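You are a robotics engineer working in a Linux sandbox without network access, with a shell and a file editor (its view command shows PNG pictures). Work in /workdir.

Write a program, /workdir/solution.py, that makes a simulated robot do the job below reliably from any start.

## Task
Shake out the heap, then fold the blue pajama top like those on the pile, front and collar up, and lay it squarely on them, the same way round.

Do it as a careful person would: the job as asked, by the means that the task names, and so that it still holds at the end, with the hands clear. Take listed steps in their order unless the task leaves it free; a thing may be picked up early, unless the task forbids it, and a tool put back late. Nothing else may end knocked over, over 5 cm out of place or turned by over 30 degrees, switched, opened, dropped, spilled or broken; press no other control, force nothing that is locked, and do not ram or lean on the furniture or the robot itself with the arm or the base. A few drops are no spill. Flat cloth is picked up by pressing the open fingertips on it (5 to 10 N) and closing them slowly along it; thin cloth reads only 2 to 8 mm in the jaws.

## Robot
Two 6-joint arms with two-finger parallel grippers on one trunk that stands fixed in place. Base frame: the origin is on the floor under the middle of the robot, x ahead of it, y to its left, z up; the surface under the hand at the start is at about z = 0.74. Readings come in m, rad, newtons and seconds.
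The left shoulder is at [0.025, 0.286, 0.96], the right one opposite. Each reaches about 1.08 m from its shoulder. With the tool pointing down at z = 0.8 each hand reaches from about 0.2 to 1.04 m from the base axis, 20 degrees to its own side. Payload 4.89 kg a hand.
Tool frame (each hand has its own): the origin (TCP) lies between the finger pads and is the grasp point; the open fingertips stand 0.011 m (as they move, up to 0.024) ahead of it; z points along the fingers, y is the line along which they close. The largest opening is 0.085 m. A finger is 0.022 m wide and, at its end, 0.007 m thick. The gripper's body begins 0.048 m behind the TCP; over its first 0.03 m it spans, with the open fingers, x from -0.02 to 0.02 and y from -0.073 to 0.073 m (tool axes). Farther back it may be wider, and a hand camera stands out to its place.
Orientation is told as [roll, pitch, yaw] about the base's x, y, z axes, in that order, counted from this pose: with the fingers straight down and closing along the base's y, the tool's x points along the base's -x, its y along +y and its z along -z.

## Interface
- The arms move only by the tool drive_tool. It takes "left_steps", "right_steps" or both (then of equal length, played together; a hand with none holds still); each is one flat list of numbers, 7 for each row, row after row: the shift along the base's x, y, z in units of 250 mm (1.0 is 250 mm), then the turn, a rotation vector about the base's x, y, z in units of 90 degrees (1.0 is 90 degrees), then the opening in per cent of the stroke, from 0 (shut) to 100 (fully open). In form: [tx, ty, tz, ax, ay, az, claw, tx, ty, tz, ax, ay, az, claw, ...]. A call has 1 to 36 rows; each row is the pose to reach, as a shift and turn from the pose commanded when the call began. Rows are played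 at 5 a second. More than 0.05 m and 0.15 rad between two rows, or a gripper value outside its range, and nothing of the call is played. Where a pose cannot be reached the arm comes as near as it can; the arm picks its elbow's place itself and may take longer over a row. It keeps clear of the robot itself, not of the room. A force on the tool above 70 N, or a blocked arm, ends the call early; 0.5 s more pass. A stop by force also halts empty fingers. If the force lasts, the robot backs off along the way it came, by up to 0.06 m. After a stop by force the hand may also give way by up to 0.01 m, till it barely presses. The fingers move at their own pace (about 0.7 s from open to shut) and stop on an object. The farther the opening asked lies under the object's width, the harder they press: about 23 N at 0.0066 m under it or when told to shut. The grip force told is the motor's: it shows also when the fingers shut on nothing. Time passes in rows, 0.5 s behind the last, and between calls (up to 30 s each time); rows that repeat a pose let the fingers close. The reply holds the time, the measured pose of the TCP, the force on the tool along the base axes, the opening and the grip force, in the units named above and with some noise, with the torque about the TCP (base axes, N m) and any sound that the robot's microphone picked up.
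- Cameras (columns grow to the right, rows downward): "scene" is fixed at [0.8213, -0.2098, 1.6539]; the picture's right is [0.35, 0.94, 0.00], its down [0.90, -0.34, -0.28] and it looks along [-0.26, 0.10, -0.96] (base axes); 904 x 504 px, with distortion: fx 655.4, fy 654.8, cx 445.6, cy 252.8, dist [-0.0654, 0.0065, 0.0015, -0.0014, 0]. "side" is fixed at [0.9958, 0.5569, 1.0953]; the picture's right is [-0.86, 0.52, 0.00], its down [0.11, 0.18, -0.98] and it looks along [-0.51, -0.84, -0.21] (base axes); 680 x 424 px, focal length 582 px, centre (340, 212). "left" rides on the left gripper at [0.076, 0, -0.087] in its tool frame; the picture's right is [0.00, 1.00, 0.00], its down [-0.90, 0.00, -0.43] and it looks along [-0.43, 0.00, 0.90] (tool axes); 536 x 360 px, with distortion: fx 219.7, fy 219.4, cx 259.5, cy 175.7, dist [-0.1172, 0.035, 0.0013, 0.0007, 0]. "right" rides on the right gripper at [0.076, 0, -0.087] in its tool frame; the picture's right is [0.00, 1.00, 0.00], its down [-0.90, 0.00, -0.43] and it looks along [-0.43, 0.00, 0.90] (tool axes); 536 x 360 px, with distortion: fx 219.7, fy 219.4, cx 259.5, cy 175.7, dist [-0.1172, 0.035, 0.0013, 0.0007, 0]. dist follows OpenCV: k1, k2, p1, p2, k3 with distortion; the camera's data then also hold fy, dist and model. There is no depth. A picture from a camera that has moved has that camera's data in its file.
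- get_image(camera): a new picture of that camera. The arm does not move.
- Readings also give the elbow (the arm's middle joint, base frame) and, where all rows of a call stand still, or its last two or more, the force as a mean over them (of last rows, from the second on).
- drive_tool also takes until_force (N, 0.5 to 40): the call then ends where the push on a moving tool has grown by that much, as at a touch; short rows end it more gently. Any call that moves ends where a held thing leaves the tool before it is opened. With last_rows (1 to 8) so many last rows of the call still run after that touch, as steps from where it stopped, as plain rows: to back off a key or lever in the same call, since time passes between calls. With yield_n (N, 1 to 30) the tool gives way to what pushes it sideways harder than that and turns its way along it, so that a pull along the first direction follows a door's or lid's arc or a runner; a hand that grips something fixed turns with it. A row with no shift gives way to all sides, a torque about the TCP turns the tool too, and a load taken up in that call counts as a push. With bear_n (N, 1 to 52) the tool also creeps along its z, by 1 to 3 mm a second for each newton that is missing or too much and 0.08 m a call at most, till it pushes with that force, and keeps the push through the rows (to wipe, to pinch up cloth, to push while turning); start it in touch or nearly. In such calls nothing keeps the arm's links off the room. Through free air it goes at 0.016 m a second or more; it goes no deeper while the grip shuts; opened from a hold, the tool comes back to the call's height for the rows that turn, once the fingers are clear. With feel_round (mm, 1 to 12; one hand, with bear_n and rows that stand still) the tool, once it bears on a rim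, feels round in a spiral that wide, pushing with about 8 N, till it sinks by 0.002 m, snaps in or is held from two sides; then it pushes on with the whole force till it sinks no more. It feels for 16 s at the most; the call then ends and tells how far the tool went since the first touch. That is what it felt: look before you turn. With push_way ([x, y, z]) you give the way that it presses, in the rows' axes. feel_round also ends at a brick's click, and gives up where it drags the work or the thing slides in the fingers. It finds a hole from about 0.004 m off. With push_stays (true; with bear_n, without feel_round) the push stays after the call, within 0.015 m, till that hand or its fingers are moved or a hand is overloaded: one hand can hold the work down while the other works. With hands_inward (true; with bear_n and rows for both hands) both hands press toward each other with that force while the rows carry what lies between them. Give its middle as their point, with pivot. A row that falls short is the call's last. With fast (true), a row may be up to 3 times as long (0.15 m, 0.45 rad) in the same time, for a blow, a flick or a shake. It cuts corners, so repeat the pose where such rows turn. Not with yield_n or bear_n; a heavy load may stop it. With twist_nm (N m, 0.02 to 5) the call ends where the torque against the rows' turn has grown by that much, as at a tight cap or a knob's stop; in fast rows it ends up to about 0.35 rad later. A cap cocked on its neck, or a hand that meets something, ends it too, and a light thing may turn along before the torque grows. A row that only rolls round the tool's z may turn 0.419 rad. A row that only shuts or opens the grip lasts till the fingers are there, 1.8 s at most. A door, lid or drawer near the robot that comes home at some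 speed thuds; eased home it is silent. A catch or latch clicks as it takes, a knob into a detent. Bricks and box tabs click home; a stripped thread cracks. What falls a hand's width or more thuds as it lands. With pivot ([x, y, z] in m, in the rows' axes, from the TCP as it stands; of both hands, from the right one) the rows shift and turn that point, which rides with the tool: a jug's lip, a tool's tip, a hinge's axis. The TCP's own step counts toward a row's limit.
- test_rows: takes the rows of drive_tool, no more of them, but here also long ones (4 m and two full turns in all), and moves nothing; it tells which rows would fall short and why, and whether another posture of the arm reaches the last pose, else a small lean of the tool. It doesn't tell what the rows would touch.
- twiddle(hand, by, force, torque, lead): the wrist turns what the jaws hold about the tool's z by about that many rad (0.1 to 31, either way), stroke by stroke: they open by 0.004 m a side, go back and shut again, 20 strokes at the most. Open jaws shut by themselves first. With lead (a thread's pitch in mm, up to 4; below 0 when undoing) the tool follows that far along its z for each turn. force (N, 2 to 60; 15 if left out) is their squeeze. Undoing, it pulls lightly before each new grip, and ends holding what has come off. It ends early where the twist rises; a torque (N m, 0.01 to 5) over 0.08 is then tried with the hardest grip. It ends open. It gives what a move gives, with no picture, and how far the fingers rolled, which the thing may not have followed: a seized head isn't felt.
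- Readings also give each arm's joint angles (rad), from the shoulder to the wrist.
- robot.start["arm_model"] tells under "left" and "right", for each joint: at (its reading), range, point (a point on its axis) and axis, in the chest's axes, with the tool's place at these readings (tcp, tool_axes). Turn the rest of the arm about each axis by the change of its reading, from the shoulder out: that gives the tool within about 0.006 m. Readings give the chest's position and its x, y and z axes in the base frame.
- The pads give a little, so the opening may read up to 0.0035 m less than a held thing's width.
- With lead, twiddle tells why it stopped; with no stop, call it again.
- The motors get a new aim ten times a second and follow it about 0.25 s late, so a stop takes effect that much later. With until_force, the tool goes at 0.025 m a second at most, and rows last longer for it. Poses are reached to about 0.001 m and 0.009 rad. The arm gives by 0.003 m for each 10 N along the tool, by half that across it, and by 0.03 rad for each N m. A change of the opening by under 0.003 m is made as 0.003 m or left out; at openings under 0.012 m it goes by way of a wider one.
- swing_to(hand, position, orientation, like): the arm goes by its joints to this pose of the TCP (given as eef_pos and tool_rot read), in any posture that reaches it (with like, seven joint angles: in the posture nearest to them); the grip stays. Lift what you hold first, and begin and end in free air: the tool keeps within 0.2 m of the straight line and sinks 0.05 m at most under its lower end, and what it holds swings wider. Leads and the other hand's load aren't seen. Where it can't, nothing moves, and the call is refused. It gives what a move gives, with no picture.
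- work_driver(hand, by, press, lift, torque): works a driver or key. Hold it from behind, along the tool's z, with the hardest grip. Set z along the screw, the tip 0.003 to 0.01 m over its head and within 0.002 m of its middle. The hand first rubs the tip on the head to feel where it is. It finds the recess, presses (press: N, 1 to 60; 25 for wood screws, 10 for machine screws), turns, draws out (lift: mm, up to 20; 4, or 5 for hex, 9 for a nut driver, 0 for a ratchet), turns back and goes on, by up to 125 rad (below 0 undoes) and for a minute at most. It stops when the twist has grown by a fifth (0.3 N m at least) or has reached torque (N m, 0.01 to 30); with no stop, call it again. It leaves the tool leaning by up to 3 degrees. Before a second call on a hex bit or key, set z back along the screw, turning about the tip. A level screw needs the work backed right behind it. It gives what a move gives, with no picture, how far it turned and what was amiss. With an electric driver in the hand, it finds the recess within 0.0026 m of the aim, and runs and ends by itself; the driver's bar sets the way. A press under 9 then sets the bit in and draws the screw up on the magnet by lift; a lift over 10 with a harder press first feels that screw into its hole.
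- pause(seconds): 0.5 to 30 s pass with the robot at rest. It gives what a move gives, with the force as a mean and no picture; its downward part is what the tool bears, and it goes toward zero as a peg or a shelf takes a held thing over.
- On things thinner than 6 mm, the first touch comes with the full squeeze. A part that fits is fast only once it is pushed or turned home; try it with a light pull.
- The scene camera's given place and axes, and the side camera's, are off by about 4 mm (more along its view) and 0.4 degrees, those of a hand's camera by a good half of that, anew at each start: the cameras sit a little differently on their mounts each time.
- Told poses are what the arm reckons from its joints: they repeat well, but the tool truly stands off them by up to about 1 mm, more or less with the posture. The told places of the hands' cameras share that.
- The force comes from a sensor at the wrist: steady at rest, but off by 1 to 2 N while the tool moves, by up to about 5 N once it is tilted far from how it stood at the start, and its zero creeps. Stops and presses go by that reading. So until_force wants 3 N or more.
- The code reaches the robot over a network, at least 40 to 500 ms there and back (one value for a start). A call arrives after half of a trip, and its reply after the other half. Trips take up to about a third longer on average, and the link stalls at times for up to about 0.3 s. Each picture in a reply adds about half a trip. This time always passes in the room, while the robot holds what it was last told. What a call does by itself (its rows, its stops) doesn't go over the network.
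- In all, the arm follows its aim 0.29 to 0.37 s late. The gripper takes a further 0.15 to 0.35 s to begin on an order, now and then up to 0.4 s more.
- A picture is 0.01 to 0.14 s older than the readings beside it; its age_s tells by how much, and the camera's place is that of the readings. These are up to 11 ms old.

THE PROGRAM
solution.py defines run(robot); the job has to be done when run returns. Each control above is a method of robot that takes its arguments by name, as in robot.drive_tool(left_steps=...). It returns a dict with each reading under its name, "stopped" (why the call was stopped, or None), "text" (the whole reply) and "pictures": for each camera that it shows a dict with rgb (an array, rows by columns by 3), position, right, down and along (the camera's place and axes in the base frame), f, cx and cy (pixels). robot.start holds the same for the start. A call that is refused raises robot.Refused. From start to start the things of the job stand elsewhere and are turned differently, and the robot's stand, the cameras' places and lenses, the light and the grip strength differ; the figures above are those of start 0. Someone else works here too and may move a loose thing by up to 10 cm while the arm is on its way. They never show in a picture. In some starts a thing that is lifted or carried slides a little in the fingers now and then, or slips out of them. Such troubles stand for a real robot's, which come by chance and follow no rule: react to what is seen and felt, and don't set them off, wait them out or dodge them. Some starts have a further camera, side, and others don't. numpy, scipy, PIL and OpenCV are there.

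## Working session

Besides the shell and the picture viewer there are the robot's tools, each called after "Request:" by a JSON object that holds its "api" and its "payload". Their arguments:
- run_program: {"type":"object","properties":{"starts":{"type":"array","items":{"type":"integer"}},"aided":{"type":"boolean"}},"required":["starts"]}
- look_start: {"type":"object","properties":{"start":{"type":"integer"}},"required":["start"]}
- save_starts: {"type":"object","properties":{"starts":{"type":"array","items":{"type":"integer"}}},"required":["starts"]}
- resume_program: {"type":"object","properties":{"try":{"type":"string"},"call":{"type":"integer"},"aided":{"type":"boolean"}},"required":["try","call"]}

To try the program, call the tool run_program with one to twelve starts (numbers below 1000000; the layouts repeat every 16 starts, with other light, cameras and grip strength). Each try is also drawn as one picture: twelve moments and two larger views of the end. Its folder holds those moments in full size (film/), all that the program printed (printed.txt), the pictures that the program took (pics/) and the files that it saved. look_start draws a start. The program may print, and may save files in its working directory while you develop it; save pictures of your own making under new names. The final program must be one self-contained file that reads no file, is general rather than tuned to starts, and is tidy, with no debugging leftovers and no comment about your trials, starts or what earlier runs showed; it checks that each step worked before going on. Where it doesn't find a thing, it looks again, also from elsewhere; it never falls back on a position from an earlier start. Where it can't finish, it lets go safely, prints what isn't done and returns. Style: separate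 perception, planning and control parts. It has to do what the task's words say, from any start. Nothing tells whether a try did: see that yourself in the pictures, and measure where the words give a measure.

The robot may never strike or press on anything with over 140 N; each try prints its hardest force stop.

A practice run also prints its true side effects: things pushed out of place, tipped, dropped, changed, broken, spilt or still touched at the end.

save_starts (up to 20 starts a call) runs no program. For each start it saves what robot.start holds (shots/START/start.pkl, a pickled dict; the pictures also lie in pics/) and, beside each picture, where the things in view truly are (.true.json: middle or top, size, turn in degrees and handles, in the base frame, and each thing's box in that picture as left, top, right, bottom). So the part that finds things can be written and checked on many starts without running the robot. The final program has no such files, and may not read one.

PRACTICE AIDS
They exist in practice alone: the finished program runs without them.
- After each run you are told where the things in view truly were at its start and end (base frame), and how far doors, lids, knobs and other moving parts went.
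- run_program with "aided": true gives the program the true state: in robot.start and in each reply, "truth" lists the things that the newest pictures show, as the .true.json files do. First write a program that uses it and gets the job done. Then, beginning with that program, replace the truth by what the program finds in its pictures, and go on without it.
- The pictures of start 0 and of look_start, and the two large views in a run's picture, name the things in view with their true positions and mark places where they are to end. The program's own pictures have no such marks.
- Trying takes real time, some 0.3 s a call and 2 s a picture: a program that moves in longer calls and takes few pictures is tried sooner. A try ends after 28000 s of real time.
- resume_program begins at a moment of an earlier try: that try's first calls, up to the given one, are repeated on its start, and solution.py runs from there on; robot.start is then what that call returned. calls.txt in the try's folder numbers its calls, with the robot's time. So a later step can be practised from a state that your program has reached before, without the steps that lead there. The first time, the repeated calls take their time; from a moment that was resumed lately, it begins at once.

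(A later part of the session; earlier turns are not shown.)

```bash
cd /workdir; cat src/e4.py src/e5.py
```

```text
class Job:
    def __init__(J,robot):
        J.A=A=Arms(robot);A.yaw={};A.truth=None;J.cnt=0;J.var=int(abs(robot.start['left_eef_pos'][0])*1e4+0.5)
        J.nh=0
    def survey(J,tag,hs=HANDS,z=TZ+0.004,move=True):
        A=J.A
        if move:
            up={h:(np.r_[A.pos[h][:2],TZ+0.13],) for h in hs if A.pos[h][2]<TZ+0.1}
            A.go(*([up] if up else []),{h:J.VIEW[h] for h in hs})
        J.pics=A.look(*hs); J.im,J.seen=mosaic(J.pics,z); J.m=cloth(J.im); J.P=pts(J.m); J.tag=tag
        t=A.truth; log(tag,'#',A.n,'area',J.m.sum()*RES**2,t and (t['own_corners'],t['neck'],t['lies_open'],t['top_z']))
        J.cnt+=1;J.draw()
    def draw(J,polys=(),marks=()):
        t=J.A.truth
        dump('v%02d_%s'%(J.cnt,J.tag),J.im,(list(zip(t['own_corners']+[t['neck']],'HHSSN')) if t else [])+list(marks),polys)
    def setup(J):
        J.VIEW={'left':view_pose('left',0.25,0.58),'right':view_pose('right',-0.35,0.58)}
        J.survey('start')
        J.xn,J.yl=table_edges(J.pics,J.m);J.yp=find_pile(J.im,J.seen,J.xn)['P'][:,1].max()
        J.yc=float(np.clip(0,J.yp+0.27,J.yl-0.3)); log('table',J.xn,J.yl,'pile',J.yp,'yc',J.yc,'var',J.var%2,J.var%3)
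        J.VIEW={h:view_pose(h,J.yc+0.13*SIDE[h],J.xn+0.09) for h in HANDS}
    def drop(J):
        A=J.A;log('drop')
        held=[h for h in HANDS if A.claw[h]<5 and A.last[h+'_finger_gap']>0.001]
        if len(held)==1 and A.pos[held[0]][2]>TZ+0.1:
            h=held[0];o=OTHER[h];q=np.array([J.xn+0.22,J.yc+0.05*SIDE[h],A.pos[h][2]]);e=np.array([J.xn+0.22,J.yc+0.2*SIDE[h],TZ+0.08])
            A.go({o:view_pose(o,J.yc-0.4*SIDE[h],J.xn)},{h:(q,leaned(h,q,rpy(0,0,A.yaw[h])))},{h:(e,rpy(0,0,A.yaw[h]))})
        A.go(*release(HANDS,60))
    def tips(J):
        C,f,U=corners(J.m);out=[]
        for i in np.argsort(f):
            if f[i]<0.45 and all(np.linalg.norm(C[i]-t)>0.05 for t,u in out): out.append((C[i],U[i]))
        return out
    def tip_grip(J,h,t,inset=0.018):
        p=t[0]+inset*t[1];b=pinch_pose(h,p,perp(t[1]))
        return b and (p,b)
    def hang(J):
        "hang from a tip, then from the lowest; ends with both holding"
        A=J.A;c=J.P.mean(0);opts=[]
        for t in J.tips():
            for h in HANDS:
                g=J.tip_grip(h,t)
                if g: opts.append((np.linalg.norm(t[0]-c)-0.03*g[1][0]-(t[0][1]<J.yp+0.07),h,g))
        _,h,g=max(opts,key=lambda o:o[0]);o=OTHER[h]
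        if not pinch(A,{h:g},pre=[{o:view_pose(o,J.yc-0.4*SIDE[h],J.xn)}]): return
        xl=J.xn+0.19
        for k in range(3):
            o=OTHER[h]; s=SIDE[h];lane=J.yc if h=='left' else min(J.yc,0.)
            q=np.array([xl,lane-s*0.12,1.36]); R=leaned(h,q,rpy(0,0,np.clip(A.yaw[h],-0.8,0.8)),0.8)
            e=np.array([xl,lane+s*0.33,TZ+(0.12 if k==0 else 0.18)])
            A.go(*(release([o]) if k else []),{h:(A.pos[h]+[0,0,0.1],),o:view_pose(o,lane-s*0.45,J.xn+0.03,1.1)},{h:(q,R)},*[w for dz in (-0.14,0,-0.14,0) for w in ({h:(q+[0,0,dz],),'step':0.145},{})],
                 {h:(e,rpy(0,0,np.clip(A.yaw[h],-0.8,0.8))),o:view_pose(o,lane-s*0.2,J.xn+0.07,1.1),'step':0.08});A.show('trail')
            if A.short: return
            J.survey('trail',[o],move=False)
            t,u=tip(J.P,[0,-s],0);L=np.linalg.norm(e-[*t,TZ+0.02]);log('chord',L)
            g=J.tip_grip(o,(t,u))
            if not g or not pinch(A,{o:g}): return
            if L>0.42 or (k>=1 and L>0.33) or k==2:
                J.ref={o:ang(u),h:None};return L
            h=o
    def spread(J,span,depth,way,stretch_to=None,final=False):
        "both hands hold: lift, tauten, shake, lay"
        A=J.A;d=A.pos['left'][:2]-A.pos['right'][:2];a0=np.pi/2+wrap(ang(d)-np.pi/2);c0=(A.pos['left']+A.pos['right'])[:2]/2;s0=np.linalg.norm(d)
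        Y={}
        for h in HANDS:
            Y[h]=A.yaw[h]+np.pi/2-a0 if J.ref[h] is None else A.yaw[h]+wrap(-SIDE[h]*np.pi/2-J.ref[h])
            Y[h]=float(np.clip(Y[h],-1.9,1.9))
        def pose(c,z,a=np.pi/2,s=None,low=False,**k):
            for h in HANDS:
                q=np.r_[np.array(c)+SIDE[h]*(s or span)/2*np.array([np.cos(a),np.sin(a)]),z]
                hd=heading(h,q)+0.2*SIDE[h];r=leaned(h,q,rpy(0,0,float(np.clip(Y[h]+a-np.pi/2,hd-2.5,hd+2.5))))
                k[h]=(tcp_at(q,r,z,0.04),r) if low else (q,r)
            return k
        zt=TZ+depth+0.05;cm=np.array([J.xn+0.24,J.yc]);n=max(1,int(abs(a0-np.pi/2)/0.5)+1)
        W=[{h:(A.pos[h]+[0,0,0.05],) for h in HANDS}]+[pose(c0+(cm-c0)*f,TZ+0.08+(zt-TZ-0.08)*f**0.5,a0+(np.pi/2-a0)*f,min(s0,span)) for f in np.arange(1,n+1)/n]+[pose(cm,zt)]
        if stretch_to:
            A.go(*W);A.show('up')
            if A.short: return False
            A.go(pose(cm,zt,s=stretch_to),step=0.03,turn=0.1,until_force=3);A.show('taut')
            if 'left the tool' in (A.last['stopped'] or ''): return False
            span=A.pos['left'][1]-A.pos['right'][1]-0.015;log('span',span);W=[pose(cm,zt)]
        top=pose(cm+[0.03,0],zt+0.12);base={h:(pose(cm,zt)[h][0],top[h][1]) for h in HANDS}
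        W+=[base]+[w for _ in range(1 if final else 2) for w in ({**top,'step':0.145},{},{**base,'step':0.145},{})]
        if way=='toward':
            x0=min(1.02-max(0,J.yc)*0.4,J.xn+depth+0.14);end=[J.xn+0.04,J.yc]
            W+=[pose([x0,J.yc],zt-0.02,step=0.09),pose([J.xn+0.09,J.yc],TZ+0.07,step=0.065),pose(end,TZ+(0.002 if final else 0.012),low=True,step=0.035)]
        elif way=='away':
            W+=[pose([J.xn+0.03,J.yc],zt-0.03,step=0.07),{},pose([J.xn+depth+0.06,J.yc],TZ+0.015,low=True,step=0.065)]
        else:
            xm=min(J.xn+0.21,0.745)
            W+=[pose([xm,J.yc/2],zt,np.pi/2*f) for f in (0.67,0.33)]+[pose([xm,-0.03],zt-0.03,0),{},pose([xm,0.32],TZ+0.015,0,low=True,step=0.065)]
        A.go(*W,*release(HANDS,50));A.show('laid '+way)
        return not A.short
    def pair(J,ts):
        best=None
        for l,r in (ts,ts[::-1]):
            d=l[0]-r[0]
            if d[1]<-0.05 or np.linalg.norm(d)<0.2: continue
            g={'left':J.tip_grip('left',l),'right':J.tip_grip('right',r)}
            if all(g.values()) and (best is None or d[1]>best[0]): best=(d[1],g,{'left':ang(l[1]),'right':ang(r[1])})
        return best and best[1:]
    def by_tips(J,ts,depth,way,maxspan=0.52):
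        pr=J.pair(ts)
        if not pr: return False
        g,J.ref=pr;d=np.linalg.norm(g['left'][0]-g['right'][0]);J.marks+=[(v[0],'x') for v in g.values()];J.draw(J.polys,J.marks)
        if not(pinch(J.A,g) and J.spread(min(d-0.03,0.42),depth,way,maxspan)): J.drop()
        return True
    def by_hem(J,ts,b):
        A=J.A;a=unit(ts[0][0]-ts[1][0]);b=perp(a)*np.sign(perp(a)@b)
        if a@perp(b)<0: ts=ts[::-1];a=-a
        if a[1]<-0.3: ts=ts[::-1];a=-a;log('flip lay')
        tg={};G={};J.nh+=1
        for h,t in zip(HANDS,ts):
            v=(J.var+J.nh+(h=='left'))%3
            G[h],ins=[(0.03,0.022),(0.045,0.018),(0.045,0.032)][v];log('hem variant',h,v)
            p=t[0]-SIDE[h]*ins*a+0.012*b;pp=pinch_pose(h,p,a,slack=0.9)
            if not pp: return False
            tg[h]=(p,pp)
        J.marks+=[(v[0],'x') for v in tg.values()];J.draw(J.polys,J.marks)
        J.ref={h:None for h in HANDS};d=np.linalg.norm(tg['left'][0]-tg['right'][0])
        clean=np.linalg.norm(ts[0][0]-ts[1][0])>0.30
        if not(pinch(A,tg,G) and J.spread(d-0.025,0.46,'toward',None if clean else 0.33,final=True)): J.drop()
        else: J.hemlaid=True
        return True
    def open_up(J):
        for it in range(11):
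            hemlaid,J.hemlaid=getattr(J,'hemlaid',False),False
            area=J.m.sum()*RES**2;done=False;J.polys=();J.marks=[]
            if area>0.06:
                F=fit(J.m)[0];kp=F['kp'];J.polys=F['polys'];cn=corners(J.m);moon=print_area(J.im,J.m)
                n=np.array([np.cos(F['x'][0]),np.sin(F['x'][0])]);off=OUTLINE@n-F['x'][1]
                def key(i):
                    if len(F['polys'])>1 and abs(off[i])>0.06:
                        other=F['polys'][0 if F['flap'][i] else 1].astype(np.float32)
                        if cv2.pointPolygonTest(other,tuple(map(float,kp[i])),True)>0.015: return None
                    return snap(cn,kp[i])
                H=[key(0),key(15)];S=[key(3),key(12)]
                b=unit(kp[1]+kp[14]-kp[0]-kp[15])
                log('fit iou',F['iou'],'cost',F['cost'],'off',off[[0,15,3,12]],'H',[bool(t) for t in H],'S',[bool(t) for t in S],'moon',moon*1e4)
                J.draw(J.polys)
                if hemlaid and area>0.115:
                    B=body_frame(J.m);log('body',B['O'],B['b'],'len',B['length'],'width',B['width'])
                    W=lambda u,v: B['O']+u*B['a']+v*B['b']
                    if B['length']>0.38 and B['width']>0.28:
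                        S=[snap(cn,W(s*0.263,B['length']-0.135),0.1) for s in (1,-1)];H=[snap(cn,W(s*0.167,0)) for s in (1,-1)]
                        if moon>0.0005: done=all(S) and J.by_tips(S,0.35,'aside')
                        elif J.nh<2 and all(H): done=J.by_hem(H,B['b'])
                        elif B['length']>0.435 or J.nh>=3: return B
                        else: done=all(S) and J.by_tips(S,0.35,'away')
                if not done and F['iou']>0.8:
                    trailing=all(H) and off[0]*off[15]>0 and min(abs(off[0]),abs(off[15]))>0.08
                    done=(trailing and J.by_hem(H,b)) or (all(S) and J.by_tips(S,0.35,'away')) or (all(H) and J.by_hem(H,b))
                if not done:
                    T=J.tips();c=[(np.linalg.norm(s[0]-t[0])+0.5*abs(s[0][0]-t[0][0]),i,j) for i,s in enumerate(T) for j,t in enumerate(T[:i])]
                    for _,i,j in sorted(c)[::-1][:5]:
                        if J.by_tips([T[i],T[j]],0.42,'toward'): done=True;break
            if not done:
                L=J.hang()
                if not(L and J.spread(L-0.03,0.40,'toward',0.53)): J.drop()
            J.survey('open')
    def fold_side(J,B,s,w=0.10):
        A=J.A;own='left' if s>0 else 'right';o=OTHER[own];O,a,b=B['O'],B['a'],B['b']
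        u,v=s*((J.P-O)@a),(J.P-O)@b
        k=(v>0.2);k&=u>u[k].max()-0.03;us,vs=u[k].max()-0.018,v[k].mean()
        k=(v>0.015)&(v<0.045);uh=u[k].max()-0.011;k=np.abs(u-uh)<0.006;vh=v[k].min()+0.024
        W=lambda u,v: O+s*u*a+v*b
        src={own:(us,vs),o:(uh,vh)};tg={}
        for h,(uu,vv) in src.items():
            pp=pinch_pose(h,W(uu,vv),b,tilt=-s*(0.3 if h==own else 0.3),slack=0.6,yaw0=-SIDE[h]*np.pi/2)
            tg[h]=(W(uu,vv),pp)
        J.draw(marks=[(t[0],'x') for t in tg.values()])
        if not pinch(A,tg,0.032): J.drop();return False
        R0=dict(A.rot);ways=[]
        for th in np.linspace(0,np.pi,9)[1:]:
            wy={}
            for h,(uu,vv) in src.items():
                r=uu-w;p=W(w+r*np.cos(th)-0.004*th/np.pi,vv);z=TZ+0.008*th/np.pi+max(0.6*r,0.04)*np.sin(th)
                rot=Rot.from_rotvec(np.r_[b,0]*s*th/np.pi*(0.3 if h==own else 1.1))*R0[h]
                rot=leaned(h,np.r_[p,z+0.03],rot)
                wy[h]=(tcp_at(p,rot,z,0.02),rot)
            ways.append(wy)
        A.go(*ways,{},*release(HANDS,35),{h:(ways[-1][h][0]+np.r_[-s*a*0.02,0.06],) for h in HANDS});A.show('side')
        return not A.short
    def fold_half(J,B):
        A=J.A;O,a,b=B['O'],B['a'],B['b'];u,v=(J.P-O)@a,(J.P-O)@b
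        k=(v>v.min()+0.02)&(v<v.min()+0.06);tg={};vf=v.max()-0.238
        for h in HANDS:
            s=SIDE[h];uu=(s*u[k]).max()-0.028;vv=v[np.abs(s*u-uu)<0.015].min()+0.012
            tg[h]=(O+s*uu*a+vv*b,(0,ang(b)-s*0.6,0.55))
        J.draw(marks=[(t[0],'x') for t in tg.values()])
        if not pinch(A,tg,0.036): J.drop();return False
        R0=dict(A.rot);edge=J.var%2
        pull=(O+vf*b)[0]-J.xn-(0.06 if edge else 0.13);ways=[{h:(A.pos[h]+[0,0,0.03],) for h in HANDS},{**{h:(A.pos[h]+np.r_[-b*pull,0.03],) for h in HANDS},'step':0.04}]
        for th in np.linspace(0,np.pi,11)[1:]:
            wy={}
            for h in HANDS:
                p0=tg[h][0];r=vf-(p0-O)@b;p=p0+b*(r-r*np.cos(th)-pull);z=TZ+0.03-0.015*th/np.pi+0.72*r*np.sin(th)
                rot=Rot.from_rotvec(np.r_[a,0]*th/np.pi*0.9)*R0[h];rot=leaned(h,np.r_[p,z+0.03],rot)
                wy[h]=(tcp_at(p,rot,z,0.02),rot)
            ways.append(wy)
        A.go(*ways,{},*release(HANDS,40),{h:(ways[-1][h][0]+np.r_[b*0.02,0.07],) for h in HANDS});A.show('half')
        return not A.short
    def packet(J):
        c,(w,l),a=cv2.minAreaRect(J.P.astype(np.float32));a=np.radians(a)
        if abs(np.cos(a))<0.707: w,l,a=l,w,a+np.pi/2
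        b=np.array([np.cos(a),np.sin(a)]);b*=np.sign(b[0]);log('packet',np.array(c),ang(b),'len',w,'width',l,'fill',len(J.P)*RES**2/w/l)
        return np.array(c),b,w,l
    def look_pile(J,c,z,tag):
        q=np.array([c[0]-0.08,c[1],1.06]);J.A.go({'right':(q,leaned('right',q,rpy()),100)})
        J.survey(tag,['right'],z,move=False)
    def carry(J):
        A=J.A;h='right';c,b,L,Wd=J.packet();edge=J.var%2
        pile=find_pile(J.im,J.seen,J.xn);J.look_pile(pile['c'],0.779,'pile');pile=find_pile(J.im,J.seen,J.xn);log('pile',pile['c'],ang(pile['b']),pile['length'],pile['width'])
        e=c-b*L/2;away={'left':view_pose('left',J.yc+0.35,J.xn+0.05)}
        if edge:
            p=e+b*0.06;r=rpy(0,0,ang(b));d=b*(e[0]-(J.xn-0.042))
            A.go({**away,h:(tcp_at(p,r,TZ+0.06,0.085),r,100)},{h:(tcp_at(p,r,TZ+0.018,0.085),)},{h:(tcp_at(p,r,TZ+0.005,0.085),),'n':3},{});A.show('press')
            A.go({h:(A.pos[h]-np.r_[d,0],),'step':0.025},{},{h:(A.pos[h]-np.r_[d,-0.08],)});A.show('slid')
            J.survey('edge',[h],TZ+0.008);c,b,L,Wd=J.packet();e=c-b*L/2
            r=rpy(0,0,ang(b))*rpy(0,-1.35,0)*rpy(0,0,np.pi/2);p=np.r_[J.xn-0.028,(e+b*(J.xn-0.028-e[0]))[1],TZ+0.004];ax=r.apply([0,0,-1])
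            A.go({h:(p-ax*0.08+[0,0,0.08],r,80)},{h:(p-ax*0.07,)},{h:(p,),'step':0.025},{},{h:(None,None,0)});A.show('clamp');A.yaw[h]=ang(b)+np.pi/2;bite=p[0]-e[0]
        else:
            p=e+b*0.018;r=rpy(0,0,ang(b))*rpy(0,0.1,0)*rpy(0,0,np.pi/2)
            def at(dz,g): return {h:(tcp_at(p,r,TZ+dz,g),r,g/0.085*100)}
            A.go({**away,**at(0.08,0.055)},at(0.02,0.055),at(0.004,0.055),at(0,0.055),at(0,0.04),at(0,0.025),at(0,0.012),at(0,0));A.show('clamp');bite=0.012
        pb=pile['b'];far=pile['c']+pb*L/2;near=pile['c']-pb*(L/2-bite)
        def T(t,roll): return rpy(0,0,ang(pb))*rpy(0,-t,0)*rpy(0,0,roll)
        q1=np.r_[c-b*0.05,TZ+0.30];q2=np.r_[far+pb*0.03,0.781+L+0.03];q3=np.r_[near,0.781+0.028];mid=(q1+q2)/2
        A.go({h:(A.pos[h]+[0,0,0.03],)},{h:(q1,T(0.1,np.pi/2)),'step':0.05});A.show('lifted');A.look('left','side')
        if A.short: return
        A.go({h:(mid,leaned(h,mid,T(0.1,0))),'step':0.06},{h:(q2,leaned(h,q2,T(0.2,-np.pi/2))),'step':0.06},{'n':3});A.look('side')
        A.go({h:(q3+np.r_[pb*0.03,0.03],T(0.9,-np.pi/2)),'step':0.035},{h:(q3,T(1.1,-np.pi/2)),'step':0.02});A.show('placed');A.look('side')
        A.go({h:(None,None,40)},{},{h:(q3-np.r_[pb*0.04,-0.012],),'step':0.02},{h:(q3-np.r_[pb*0.05,-0.10],T(0.5,-np.pi/2))})
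        J.look_pile(pile['c'],0.795,'end');J.packet();A.look('scene','side')
def run(robot):
    J=Job(robot);J.setup();B=J.open_up()
    if B is None: print('not open');return
    for s in (1,-1):
        J.fold_side(B,s);J.survey('side')
    J.fold_half(B);J.survey('half',z=TZ+0.012)
    J.carry()
def upright_frame(m):
    P=pts(m);b=np.array([1.,0]);O=np.array([P[:,0].min(),P[:,1].mean()])
    for _ in range(3):
        a=perp(b);v,u=(P-O)@b,(P-O)@a
        v0=np.median([v[np.abs(u-s)<0.004].min() for s in np.arange(-0.07,0.071,0.01) if (np.abs(u-s)<0.004).any()]);v-=v0
        rows=np.array([(s,u[k].min(),u[k].max()) for s in np.arange(0.03,0.2,0.01) for k in [np.abs(v-s)<0.003] if k.any()])
        u0=np.median(rows[:,1:].mean(1))
        us=np.arange(-0.1,0.1,0.002);tp=np.array([v[np.abs(u-s)<0.002].max(initial=0) for s in us])
        sc=[(tp[i]+tp[j]-0.6*tp[i+10:j-9].mean(),i,j) for i in range(len(us)) for j in range(i+40,min(i+62,len(us)))]
        _,i,j=max(sc);neck=(us[i]+us[j])/2;L=(tp[i]+tp[j])/2
        slope=(neck-u0)/(L-0.115);O=O+v0*b+(u0-slope*0.115)*a;b=unit(b+slope*a)
    return dict(O=O,a=perp(b),b=b,length=L,width=np.median(rows[:,2]-rows[:,1]))
def best_tilt(h,p,yaw,b,t0=0.):
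    for t in np.arange(t0,1.3,0.05):
        r=Rot.from_rotvec(-t*np.r_[perp(b),0])*rpy(0,0,yaw);ax=r.apply([0,0,-1])
        if stretch(h,np.r_[p,TZ]-0.023*ax,ax)<REACH and stretch(h,np.r_[p,TZ+0.07]-0.023*ax,ax)<REACH: break
    return t
class Job5(Job):
    def fold_under(J,B,s,w=0.103,g=0.036):
        A=J.A;own='left' if s>0 else 'right';o=OTHER[own];O,a,b=B['O'],B['a'],B['b']
        u,v=s*((J.P-O)@a),(J.P-O)@b;k=np.abs(u-w)<0.008
        V={own:v[k].max()-0.028,o:v[k].min()+0.026};F={own:0.14,o:0.075}
        W=lambda u,v: O+s*u*a+v*b
        t=best_tilt(own,W(w,V[own]),0,b)
        tg={o:(W(w,V[o]),(0,ang(b),0)),own:(W(w,V[own]),(0,ang(b),t) if t<0.5 else (0,ang(b)-s*(np.pi-0.12),-t))}
        J.draw(marks=[(t[0],'x') for t in tg.values()])
        pre=[{own:(None,rpy(0,0,ang(b)-s*1.6))}] if t>=0.5 else []
        if not pinch(A,tg,g,pre=pre): J.drop();return False
        R0=dict(A.rot);ways=[]
        for du,dz,fu,fz,roll,st in [(0,0.03,0,0,0,0.003),(0,0.02,-0.3,0.6,0,0.006),(-0.02,0.025,-1,1,0.5,0.006),(-0.02,0.025,-1,1,0.5,0.006),(0.0,0.0,-0.85,0.85,0.7,0.006),(-0.025,0.015,0,0,1,0.004),(-0.008,0.004,0,0,1,0)]:
            wy={'step':0.04}
            for h in HANDS:
                p=W(w+du+fu*F[h],V[h]+(st if h==own else -st));z=TZ+dz+fz*F[h]
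                rot=Rot.from_rotvec(np.r_[b,0]*-s*roll*(0.6 if h==own else 0.35))*R0[h]
                rot=leaned(h,tcp_at(p,rot,z,0.02),rot)
                wy[h]=(tcp_at(p,rot,z,0.0 if dz>0.01 else 0.02),rot)
            ways.append(wy)
        A.go(*ways[:4]);A.show('lifted');A.look('side','scene')
        A.go(*ways[4:],{},*release(HANDS,28),{h:(ways[-1][h][0]+np.r_[s*a*0.015,0.05],) for h in HANDS},*([{own:(ways[-1][own][0]+[-0.15,0,0.2],rpy(0,0,-s*1.6))}] if pre else []));A.show('under')
        return not A.short
    def push(J,pile,goal,tilt=0.25):
        A=J.A;h='right';c,b=pile['c'],pile['b'];a=perp(b);d=goal-c;n=a*np.sign(a@d);dd=unit(d)
        e=c-dd*(0.1075+0.011)/(dd@n)
        r=Rot.from_rotvec(np.r_[perp(n),0]*-tilt)*rpy(0,0,ang(a))
        at=lambda p,z,**k:{h:(tcp_at(p,r,z,0.085),r,100),**k}
        A.go(at(e-dd*0.025,TZ+0.14),at(e-dd*0.025,TZ+0.02),at(e-dd*0.025,TZ+0.004),at(e+0.5*d,TZ+0.004,step=0.02));A.show('pushing')
        A.go(at(e+d,TZ+0.004,step=0.02),{},at(e+d-dd*0.02,TZ+0.006),at(e+d-dd*0.03,TZ+0.15));A.show('pushed')
    def piletruth(J):
        r=J.A.robot.get_image(camera='right');log([(t['name'][7:11],t['centre'],t['yaw'],t['tilt']) for t in r.get('truth') or [] if 'folded' in t['name']])
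    def middle(J,B,pile,half=0.238):
        A=J.A;O,a,b=B['O'],B['a'],B['b'];u,v=(J.P-O)@a,(J.P-O)@b;vm=B['length']-half;k=np.abs(v-vm)<0.02
        U={h:SIDE[h]*((SIDE[h]*u[k]).max()-0.022) for h in HANDS};log('middle',U['left'],U['right'])
        tg={h:(O+U[h]*a+vm*b,(0,ang(b)-SIDE[h]*np.pi/2,0)) for h in HANDS};J.draw(marks=[(t[0],'x') for t in tg.values()])
        if not pinch(A,tg,0.08): J.drop();return False
        def pose(c,b,z,tilt=0.,**k):
            for h in HANDS:
                r=Rot.from_rotvec(-tilt*np.r_[perp(b),0])*rpy(0,0,ang(b)-SIDE[h]*np.pi/2);q=np.r_[c+(U[h]+0.002*SIDE[h])*perp(b),z];k[h]=(q,leaned(h,q,r))
            return k
        c=O+vm*b;pc,pb=pile['c'],pile['b'];PZ=0.781;near=pc-pb*(0.12-0.018)
        A.go(pose(c,b,TZ+0.12,step=0.04),pose(c,b,PZ+half+0.04,step=0.05),{});A.show('hang');A.look('side','scene')
        if A.short: return False
        A.go(pose(pc+pb*0.15,pb,PZ+half+0.015,0.4,step=0.045),{'n':4});A.show('over')
        A.go(pose(near+pb*0.04,pb,PZ+0.055,0.9,step=0.03),pose(near,pb,PZ+0.033,1.1,step=0.02),{});A.show('down');A.look('side','scene')
        A.go(*release(HANDS,35),pose(near-pb*0.045,pb,PZ+0.045,1.1,step=0.02),pose(near-pb*0.05,pb,PZ+0.14,0.5))

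def rot2(a): return np.array([np.cos(a),np.sin(a)])
class Job6(Job5):
    def drag(J,c,th,goal,th1,z,force=7):
        A=J.A;h='right';r=rpy(0,0,th+np.pi/2);at=lambda p,r,z,**k:{h:(np.r_[p,z],r,100),**k}
        A.go(at(c,r,z+0.09),at(c,r,z+0.022));A.go(at(c,r,z-0.02),step=0.01,until_force=3);A.show('touch');z=A.pos[h][2]
        A.go({h:(),'n':3},at(goal,rpy(0,0,th1+np.pi/2),z),{},step=0.025,turn=0.1,bear_n=force);A.show('dragged');A.sync(h)
        A.go({h:(A.pos[h]+[0,0,0.08],)})
    def shove(J,c,th,k,d,dth,tilt=0.45):
        "push along the side normal k quarter turns from the heading"
        A=J.A;h='right';half=(0.1075 if k%2 else 0.122)+0.011
        def at(f,back,z,**kw):
            t=th+k*np.pi/2+dth*f;p=c+d*f*np.sinc(dth*f/2/np.pi)*rot2(t-dth*f/2)-(half+back)*rot2(t)
            yaw=t if abs(wrap(t))<2.4 else t+np.pi
            r=Rot.from_rotvec(np.r_[perp(rot2(t)),0]*-tilt)*rpy(0,0,wrap(yaw));return {h:(tcp_at(p,r,z,0.085),r,100),**kw}
        n=int(d/0.025)+1;z=TZ+0.006
        A.go(at(0,0.035,TZ+0.15),at(0,0.035,TZ+0.03),at(0,0.035,z),at(0,0.015,z),at(0,0,z),*[at(f,0,z) for f in np.arange(1,n+1)/n]);A.show('pushing')
        A.go(at(1,0.025,z),at(1,0.035,TZ+0.15))
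def run(robot):
    J=Job6(robot);J.xn,J.yl,J.yc,J.yp=0.522,0.514,0.,-0.44
    J.VIEW={h:view_pose(h,J.yc+0.13*SIDE[h],J.xn+0.09) for h in HANDS}
    J.survey('strip',move=False);P=J.P;B=upright_frame(J.m);log(B)
    def see(c):
        J.look_pile(c,0.775,'pile');p=find_pile(J.im,J.seen,J.xn);log('pile',p['c'],np.degrees(ang(p['b']))-90,p['length'],p['width']);J.piletruth();return p
    home=see([0.78,-0.55]);goal=np.array([0.68,-0.245])
    J.drag(home['c'],ang(home['b']),goal,0.05,0.781);pile=see(goal)
    if np.linalg.norm(pile['c']-goal)>0.05:
        J.push(pile,goal);pile=see(goal)
    J.P=P;J.middle(B,pile);J.A.go({'left':view_pose('left',0.3,0.55)})
    def seep(c):
        J.look_pile(c,0.79,'laid');J.piletruth();log(J.A.truth['corners']);return J.packet()
    seep(goal)
    th=ang(pile['b']);th1=ang(home['b'])-0.3;d=np.linalg.solve(np.c_[rot2(th),rot2((th+th1)/2-np.pi/2)],home['c']-pile['c']);log(d)
    J.shove(pile['c'],th,0,d[0],0);c=pile['c']+d[0]*rot2(th);seep(c)
    J.shove(c,th,-1,d[1],th1-th);c,b,_,_=seep(home['c'])
    J.drag(c,ang(b),home['c'],ang(home['b']),0.81);seep(home['c'])
```

```bash
cd /workdir; cat src/vis.py; cat my/fake.py; cat my/kin.py; cat /tmp/t5.py; cat my/vs.py my/raw.py my/tset.py; ls runs; nproc
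```

```text
def project(p, P):
    d = np.asarray(P,np.float32)-np.asarray(p['position'],np.float32)
    c = cv2.transform(d,np.array([p['right'],p['down'],p['along']],np.float32))
    z=np.maximum(c[...,2],1e-3); x=c[...,0]/z; y=c[...,1]/z
    xn,yn=x,y
    k = p.get('dist')
    r2=np.minimum(x*x+y*y,9)
    if k is not None:
        k=[float(v) for v in k]
        s=1+k[0]*r2+k[1]*r2*r2+k[4]*r2**3
        x,y = x*s+2*k[2]*x*y+k[3]*(r2+2*x*x), y*s+k[2]*(r2+2*y*y)+2*k[3]*x*y
    u,v=p['f']*x+p['cx'], p.get('fy',p['f'])*y+p['cy']
    H,W=p['rgb'].shape[:2]
    ok=(r2<3)&(u>1)&(v>1)&(u<W-2)&(v<H-2)
    return u.astype(np.float32),v.astype(np.float32),ok,xn,yn,z*np.sqrt(1+r2)
X0,X1,Y0,Y1,RES=0.36,1.3,-1.0,0.9,0.002
GX,GY=np.meshgrid(np.arange(X0,X1,RES,dtype=np.float32),np.arange(Y0,Y1,RES,dtype=np.float32),indexing='ij')
def top(p,z,hand):
    u,v,ok,x,y,d=project(p,np.dstack([GX,GY,np.full_like(GX,z)]))
    if hand:
        x,y=np.abs(u-p['cx'])/p['f'],(v-p['cy'])/p['f']
        ok&=~(((y>0.12)&(x>0.32)&(x<0.48+0.75*(y-0.12)))|((y>0.35)&(x>0.32))|(y>0.58))
    h=p['position'][2]-z
    w=ok*(p['f']/d*np.sqrt(h/d))
    return cv2.remap(p['rgb'],u,v,cv2.INTER_LINEAR),w
def blueness(im):
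    f=im.astype(np.float32)+3
    r,g,b=f[...,0],f[...,1],f[...,2]
    return (b-r)/(b+r)-np.maximum(0,(g-r)-(b-g))/(b+r)
def largest(m):
    m=cv2.morphologyEx(m.astype(np.uint8),cv2.MORPH_OPEN,np.ones((3,3),np.uint8))
    n,l,st,_=cv2.connectedComponentsWithStats(m)
    if n<2: return m>0
    m=(l==1+np.argmax(st[1:,4])).astype(np.uint8)
    cv2.drawContours(m,cv2.findContours(m,cv2.RETR_EXTERNAL,cv2.CHAIN_APPROX_SIMPLE)[0],-1,1,-1)
    return m>0
def mosaic(pics,z=TZ+0.005):
    best=np.zeros_like(GX);im=np.zeros(GX.shape+(3,),np.uint8)
    for c,p in pics.items():
        t,w=top(p,z,c in HANDS); b=w>best
        s=t[::4,::4][((w>0)&(GX>0.6)&(GX<1.1)&(GY>-0.6)&(GY<0.35))[::4,::4]].astype(float)
        s=s[s[:,1]>=np.percentile(s[:,1],60)]
        im[b]=np.clip(t[b]*(np.array([200,188,158])/np.median(s,0)),0,255); best=np.maximum(best,w)
    return im,best>0
def cloth(im): return largest(cv2.GaussianBlur(blueness(im),(0,0),0.8)>0.10)
def pinkness(im):
    f=im.astype(np.float32)+3
    r,g,b=f[...,0],f[...,1],f[...,2]
    return np.minimum((r+b-2*g)/(r+b+2*g),(r-g)/(r+g))
def pts(m): return np.argwhere(m)*RES+[X0,Y0]
def cell(p): return np.round((np.asarray(p)-[X0,Y0])/RES).astype(int)
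def tip(P,d,inset=0.022):
    t=P[np.argmax(P@unit(d))]
    near=P[np.linalg.norm(P-t,axis=1)<0.05]
    u=unit(near.mean(0)-t)
    return t+inset*u,u
def table_edges(pics,m):
    c=cell(pts(m).mean(0));D=[[],[]]
    for p in pics.values():
        t,w=top(p,TZ,True)
        L=np.log(cv2.GaussianBlur(t.astype(np.float32),(0,0),1.2).sum(-1)+20)
        L[cv2.erode(((w>0)&~m).astype(np.uint8),np.ones((11,11),np.uint8))==0]=np.nan
        for a in (0,1): D[a].append(np.roll(L,-2,a)-np.roll(L,2,a))
    def first(D,start,step):
        prof=np.array([abs(np.nanmedian(d)) if np.isfinite(d).sum()>20 else 0 for d in D])
        for i in range(start,len(prof)-1 if step>0 else 0,step):
            if prof[i]>0.07 and prof[i]>=prof[i+step]: return i
    i=first(np.hstack([d[:,c[1]-150:c[1]+150] for d in D[0]]),c[0]-30,-1)
    j=first(np.vstack([d[i+10:i+130] for d in D[1]]).T,c[1]+30,1)
    return X0+i*RES,Y0+(j or GX.shape[1])*RES
def dump(name,im,marks=(),polys=()):
    im=im.copy()
    for p in polys: cv2.polylines(im,[cell(p)[:,::-1].astype(np.int32)],True,(0,255,0),1)
    for p,t in marks:
        c=cell(p[:2]);cv2.circle(im,(int(c[1]),int(c[0])),2,(255,0,0),-1);cv2.putText(im,t,(int(c[1])+3,int(c[0])),0,0.4,(255,255,0),1)
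    cv2.imwrite(name+'.png',im[:,:,::-1])
def corners(m,r=0.024):
    C=max(cv2.findContours(m.astype(np.uint8),cv2.RETR_EXTERNAL,cv2.CHAIN_APPROX_NONE)[0],key=len)[:,0,::-1]
    k=int(r/RES);o=np.argwhere(np.hypot(*np.mgrid[-k:k+1,-k:k+1])<=k)-k
    V=np.pad(m,k)[C[:,None,0]+o[:,0]+k,C[:,None,1]+o[:,1]+k]
    U=V@o.astype(float);U/=np.maximum(np.linalg.norm(U,axis=1,keepdims=True),1e-9)
    return C*RES+[X0,Y0],V.mean(1),U
def snap(cn,q,r=0.075):
    C,f,U=cn;d=np.linalg.norm(C-q,axis=1);i=np.argmin(f+2.0*d+10*(d>r))
    return (C[i],U[i]) if d[i]<=r and f[i]<0.44 else None
def print_area(im,m):
    inner=cv2.erode(m.astype(np.uint8),np.ones((7,7),np.uint8))>0
    return (inner&(im[...,0]>150)).sum()*RES**2
def line_fit(P):
    "u = a + b*v robust"
    w=np.ones(len(P))
    for _ in range(6):
        c=np.polyfit(P[:,0],P[:,1],1,w=w);w=1/np.sqrt(1+((np.polyval(c,P[:,0])-P[:,1])/0.004)**2)
    return c
def body_frame(m):
    "frame of a top lying hem near: origin mid hem, b toward the collar"
    P=pts(m);b=np.array([1.,0]);O=np.array([P[:,0].min(),P[:,1].mean()])
    for _ in range(3):
        a=np.array([-b[1],b[0]]);v,u=(P-O)@b,(P-O)@a
        v0=np.median([v[np.abs(u-s)<0.004].min() for s in np.arange(-0.09,0.091,0.01) if (np.abs(u-s)<0.004).any()]);v-=v0
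        rows=[(s,u[k].min(),u[k].max()) for s in np.r_[np.arange(0.03,0.2,0.01)] for k in [np.abs(v-s)<0.003] if k.any()]
        rows=np.array(rows);mid=np.c_[rows[:,0],rows[:,1:].mean(1)]
        k=v>v.max()-0.035;neck=(u[k].min()+u[k].max())/2
        u0=np.median(mid[:,1]);slope=(neck-u0)/(v.max()-0.115)
        O=O+v0*b+(u0-slope*0.115)*a;b=unit(b+slope*a)
    a=np.array([-b[1],b[0]]);v,u=(P-O)@b,(P-O)@a
    return dict(O=O,a=a,b=b,u=u,v=v,length=v.max(),width=np.median(rows[:,2]-rows[:,1]),rows=rows)
def find_pile(im,seen,xn):
    m=largest((cv2.GaussianBlur(pinkness(im),(0,0),1)>0.05)&(GX>xn)&seen)
    P=pts(m);c,(w,l),a=cv2.minAreaRect(P.astype(np.float32));a=np.radians(a)
    if w<l: w,l,a=l,w,a+np.pi/2
    b=np.array([np.cos(a),np.sin(a)]);b*=np.sign(b[0])
    return dict(c=np.array(c),b=b,length=w,width=l,P=P)
# dry run: kinematic robot with still pictures, to catch crashes and bad rows before a slow run
import sys,pickle,numpy as np,os,time
sys.path.insert(0,'/workdir/my')
from scipy.spatial.transform import Rotation as Rot
import kin,util,cv2
class Refused(Exception): pass
class Fake:
    Refused=Refused
    def __init__(s,n):
        s.start=util.start(n);s.t=0
        s.p={h:np.array(s.start[h+'_eef_pos']) for h in('left','right')};s.r={h:Rot.from_euler('xyz',s.start[h+'_tool_rot']) for h in s.p};s.g={h:100 for h in s.p}
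        s.q={h:None for h in s.p};s.world=s.start['pictures']['scene']
    def reply(s):
        d={'stopped':None,'text':'','time':s.t,'pictures':{}}
        for h in s.p:
            d[h+'_eef_pos']=s.p[h].round(4).tolist();d[h+'_tool_rot']=s.r[h].as_euler('xyz').tolist();d[h+'_wrist_force']=[0,0,0];d[h+'_finger_gap']=max(0.004,s.g[h]*0.00085);d[h+'_finger_force']=20*(s.g[h]<1)
        return d
    def drive_tool(s,left_steps=None,right_steps=None,fast=False,**k):
        for h,st in(('left',left_steps),('right',right_steps)):
            if st is None: continue
            a=np.array(st).reshape(-1,7);assert 1<=len(a)<=36
            p0,r0=s.p[h],s.r[h]
            for i,row in enumerate(a):
                p=p0+row[:3]*.25;r=Rot.from_rotvec(row[3:6]*np.pi/2)*r0
                m=3 if fast else 1
                assert np.linalg.norm(p-s.p[h])<=0.05*m+1e-6 and (r*s.r[h].inv()).magnitude()<=0.15*m+1e-6,(h,i)
                assert 0<=row[6]<=100
                q,e=kin.ik(h,p,r,s.q[h],it=20)
                if e>2e-3: print('IK short',h,p.round(3),r.as_euler('xyz').round(2),q.round(2),round(e,3))
                elif s.q[h] is not None and np.abs(q-s.q[h]).max()>0.7: print('IK jump',h,p.round(3),s.q[h].round(2),q.round(2))
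                s.q[h]=q;s.p[h],s.r[h],s.g[h]=p,r,row[6]
        s.t+=len(a)*.2+.7
        return s.reply()
    def get_image(s,camera):
        d=s.reply();p=dict(s.start['pictures'][camera]);s.t+=.3
        if camera in s.p:
            R=s.r[camera].as_matrix()@kin.DOWN
            p['position']=s.p[camera]+R@[.076,0,-.087];p['right']=R@[0,1,0];p['down']=R@[-.902,0,-.432];p['along']=R@[-.432,0,.902];p['dist']=np.zeros(5)
            v,u=np.mgrid[:360,:536];D=((u-p['cx'])/p['f'])[...,None]*p['right']+((v-p['cy'])/p['fy'])[...,None]*p['down']+p['along']
            W=p['position']+D*((0.745-p['position'][2])/np.minimum(D[...,2],-1e-3))[...,None]
            uv=np.nan_to_num(util.project(s.world,W),nan=-9).astype(np.float32);p['rgb']=cv2.remap(s.world['rgb'],uv[...,0],uv[...,1],cv2.INTER_LINEAR,borderMode=cv2.BORDER_REPLICATE)
        d['pictures']={camera:p};return d
if __name__=='__main__':
    os.makedirs('/tmp/fk',exist_ok=True);os.chdir('/tmp/fk');os.system('rm -f *')
    sys.path.insert(0,'/workdir');import solution
    for n in sys.argv[1:]:
        f=Fake(int(n));t=time.process_time()
        try: solution.run(f)
        except solution.Lost as e: print('Lost',e)
        print(n,'sim',f.t,'cpu',time.process_time()-t)
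import numpy as np
from scipy.spatial.transform import Rotation as Rot
from util import start
M=start(0)['arm_model']
DOWN=np.diag([-1.,1.,-1.])
J=[0,1,3,4,5,6]
def fk(h,q,full=False):
    m=M[h];R=np.eye(3);t=np.zeros(3);pts=[];axs=[]
    for j,a in zip(J,q):
        p=np.array(m['point'][j]);ax=np.array(m['axis'][j]);ax=ax/np.linalg.norm(ax)
        pts.append(R@p+t+[0,0,.96]);axs.append(R@ax)
        r=Rot.from_rotvec(ax*(a-m['at'][j])).as_matrix()
        t=t+R@(p-r@p);R=R@r
    P=R@m['tcp']+t+[0,0,.96];A=R@np.array(m['tool_axes']).T
    return (P,A,np.array(pts),np.array(axs)) if full else (P,A)
def ik(h,P,rot,q0=None,it=40):
    m=M[h];q=np.array([m['at'][j] for j in J]) if q0 is None else np.array(q0,float)
    rg=np.array([m['range'][j] for j in J]);T=rot.as_matrix()@DOWN
    for i in range(it):
        p,A,pts,axs=fk(h,q,True)
        e=np.r_[P-p,0.3*Rot.from_matrix(T@A.T).as_rotvec()]
        if np.linalg.norm(e)<2e-4:break
        Jm=np.vstack([np.cross(axs,p-pts).T,0.3*axs.T])
        dq=Jm.T@np.linalg.solve(Jm@Jm.T+1e-4*np.eye(6),e)
        dq*=min(1,0.3/np.abs(dq).max())
        q=np.clip(q+dq,rg[:,0],rg[:,1])
    return q,np.linalg.norm(e)
def rpy(r=0,p=0,y=0): return Rot.from_euler('xyz',[r,p,y])
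def track(h,poses,q=None,n=8):
    if q is None: q=np.array([M[h]['at'][j] for j in J])
    out=[]
    for P,r in poses:
        p,A=fk(h,q);r0=Rot.from_matrix(A@DOWN);rv=(r*r0.inv()).as_rotvec();w=0;dq=0
        for k in range(1,n+1):
            q1,e=ik(h,p+(np.array(P)-p)*k/n,Rot.from_rotvec(rv*k/n)*r0,q,it=15);w=max(w,e);dq=max(dq,np.abs(q1-q).max());q=q1
        out.append((q,e,w,dq))
    return out
exec(open('/tmp/t.py').read().split('for n in')[0])
f=fake.Fake(11)
world(f,[np.array([[0,-.1],[.46,-.1],[.46,.1],[0,.1]])+[0.56,0]])
J=S.Job6(f);J.xn,J.yc=0.522,0;J.VIEW={h:S.view_pose(h,0.13*S.SIDE[h],0.61) for h in S.HANDS};J.survey('x')
B=S.upright_frame(J.m);print(B)
home=dict(c=np.array([0.783,-0.545]),b=S.unit([1,-0.1]));pile=dict(b=S.unit([1,0.05]),c=np.array([0.68,-0.245]))
P=J.P;J.look_pile(home['c'],0.78,'p');J.drag(home['c'],-.1,pile['c'],0.05,0.781);print('pushed');J.look_pile(pile['c'],0.78,'p');J.P=P;J.middle(B,pile);print('mid');J.A.go({'left':S.view_pose('left',0.3,0.55)});J.shove(pile['c'],.05,0,0.15,0);print(f.t);J.shove(pile['c']+[.15,0],.05,-1,0.3,-.45);print(f.t)
os.system('grep "unreach" log.txt')
import sys,glob,os
from util import *
# vs.py runprefix starts(comma) [pattern] [scale] [cols]
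pat=sys.argv[3] if len(sys.argv)>3 else 'v*'; sc=float(sys.argv[4]) if len(sys.argv)>4 else 0.6
rows=[]
for s in sys.argv[2].split(','):
    ims=[]
    for f in sorted(sum([glob.glob(f'/workdir/runs/{sys.argv[1]}_start{s}/{p}.png') for p in pat.split(',')],[])):
        im=cv2.imread(f)[:,:,::-1]
        if im.shape[1]==950: im=im[60:400,290:730]
        im=cv2.resize(im,None,fx=sc,fy=sc,interpolation=cv2.INTER_AREA if sc<1 else cv2.INTER_CUBIC)
        cv2.putText(im,s+' '+os.path.basename(f)[1:-4],(2,12),0,0.45,(255,255,255),1);ims.append(im)
    if ims: rows.append(ims)
if len(sys.argv)>5: out=tile(sum(rows,[]),int(sys.argv[5]))
else:
    n=max(map(len,rows)); out=tile(sum([r+[r[0]*0]*(n-len(r)) for r in rows],[]),n)
save('/workdir/my/m0.png',out);print(out.shape)
import sys,glob
from util import *
# raw.py run pattern[,pattern] width cols [crop x0,y0,x1,y1 as fractions]
ims=[];W=int(sys.argv[3])
for r in sys.argv[1].split(','):
  for f in sorted(sum([glob.glob(f'/workdir/runs/{r}/pics/{p}.png') for p in sys.argv[2].split(',')],[])):
    im=cv2.imread(f)[:,:,::-1]
    if len(sys.argv)>5:
        c=[float(x) for x in sys.argv[5].split(',')];h,w=im.shape[:2];im=im[int(c[1]*h):int(c[3]*h),int(c[0]*w):int(c[2]*w)]
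    im=cv2.resize(im,(W,int(W*im.shape[0]/im.shape[1])),interpolation=cv2.INTER_AREA if W<im.shape[1] else cv2.INTER_CUBIC)
    cv2.putText(im,r[4:]+' '+f.split('/')[-1][:-4],(5,16),0,0.5,(255,0,0),1);ims.append(im)
save('/workdir/my/m0.png',tile(ims,int(sys.argv[4])))
import sys,os,pickle,time
sys.path.insert(0,'/workdir/my');os.makedirs('/tmp/fk',exist_ok=True);os.chdir('/tmp/fk')
import util
exec(open('/workdir/new/a_head.py').read()+open('/workdir/new/b_see.py').read())
D=pickle.load(open('/workdir/my/set.pkl','rb'))
def view(d,z=0.745): return TopView([util.load(f) for f in d['files']],z)
if __name__=='__main__':
    F=ShapeFitter();prev=None
    for d in D:
        if d['truth'][0]==prev: continue
        prev=d['truth'][0];v=view(d);t=time.time();L=F.fit(v);T=np.array(d['truth'][0])[:,:2]
        def lab(c,i):
            if c is None: return '  - '
            e=np.linalg.norm(T[:2] if i in(0,3) else T[2:],axis=1) if 0 else np.linalg.norm((T[:2] if i in(0,3) else T[2:])-c.point,axis=1)
            return '%3d '%(e.min()*100)
        print('%-6s a%.3f open%.2f iou %.3f F%d m%2d '%(d['name'],v.area,d['truth'][2],L.match,L.front_up,v.motif_area*1e4),*[lab(c,i) for i,c in enumerate(L.corners)],end=' |' if 1 else '\n');print() if 1 else 0
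002_start1
003_start1
003_start4
003_start8
004_start0
004_start10
004_start13
004_start14
004_start2
004_start3
004_start4
004_start5
004_start6
004_start7
004_start8
004_start9
005_start0
005_start1
005_start10
005_start11
005_start2
005_start3
005_start4
005_start5
005_start6
005_start7
005_start8
005_start9
006_start11
007_start11
2
```

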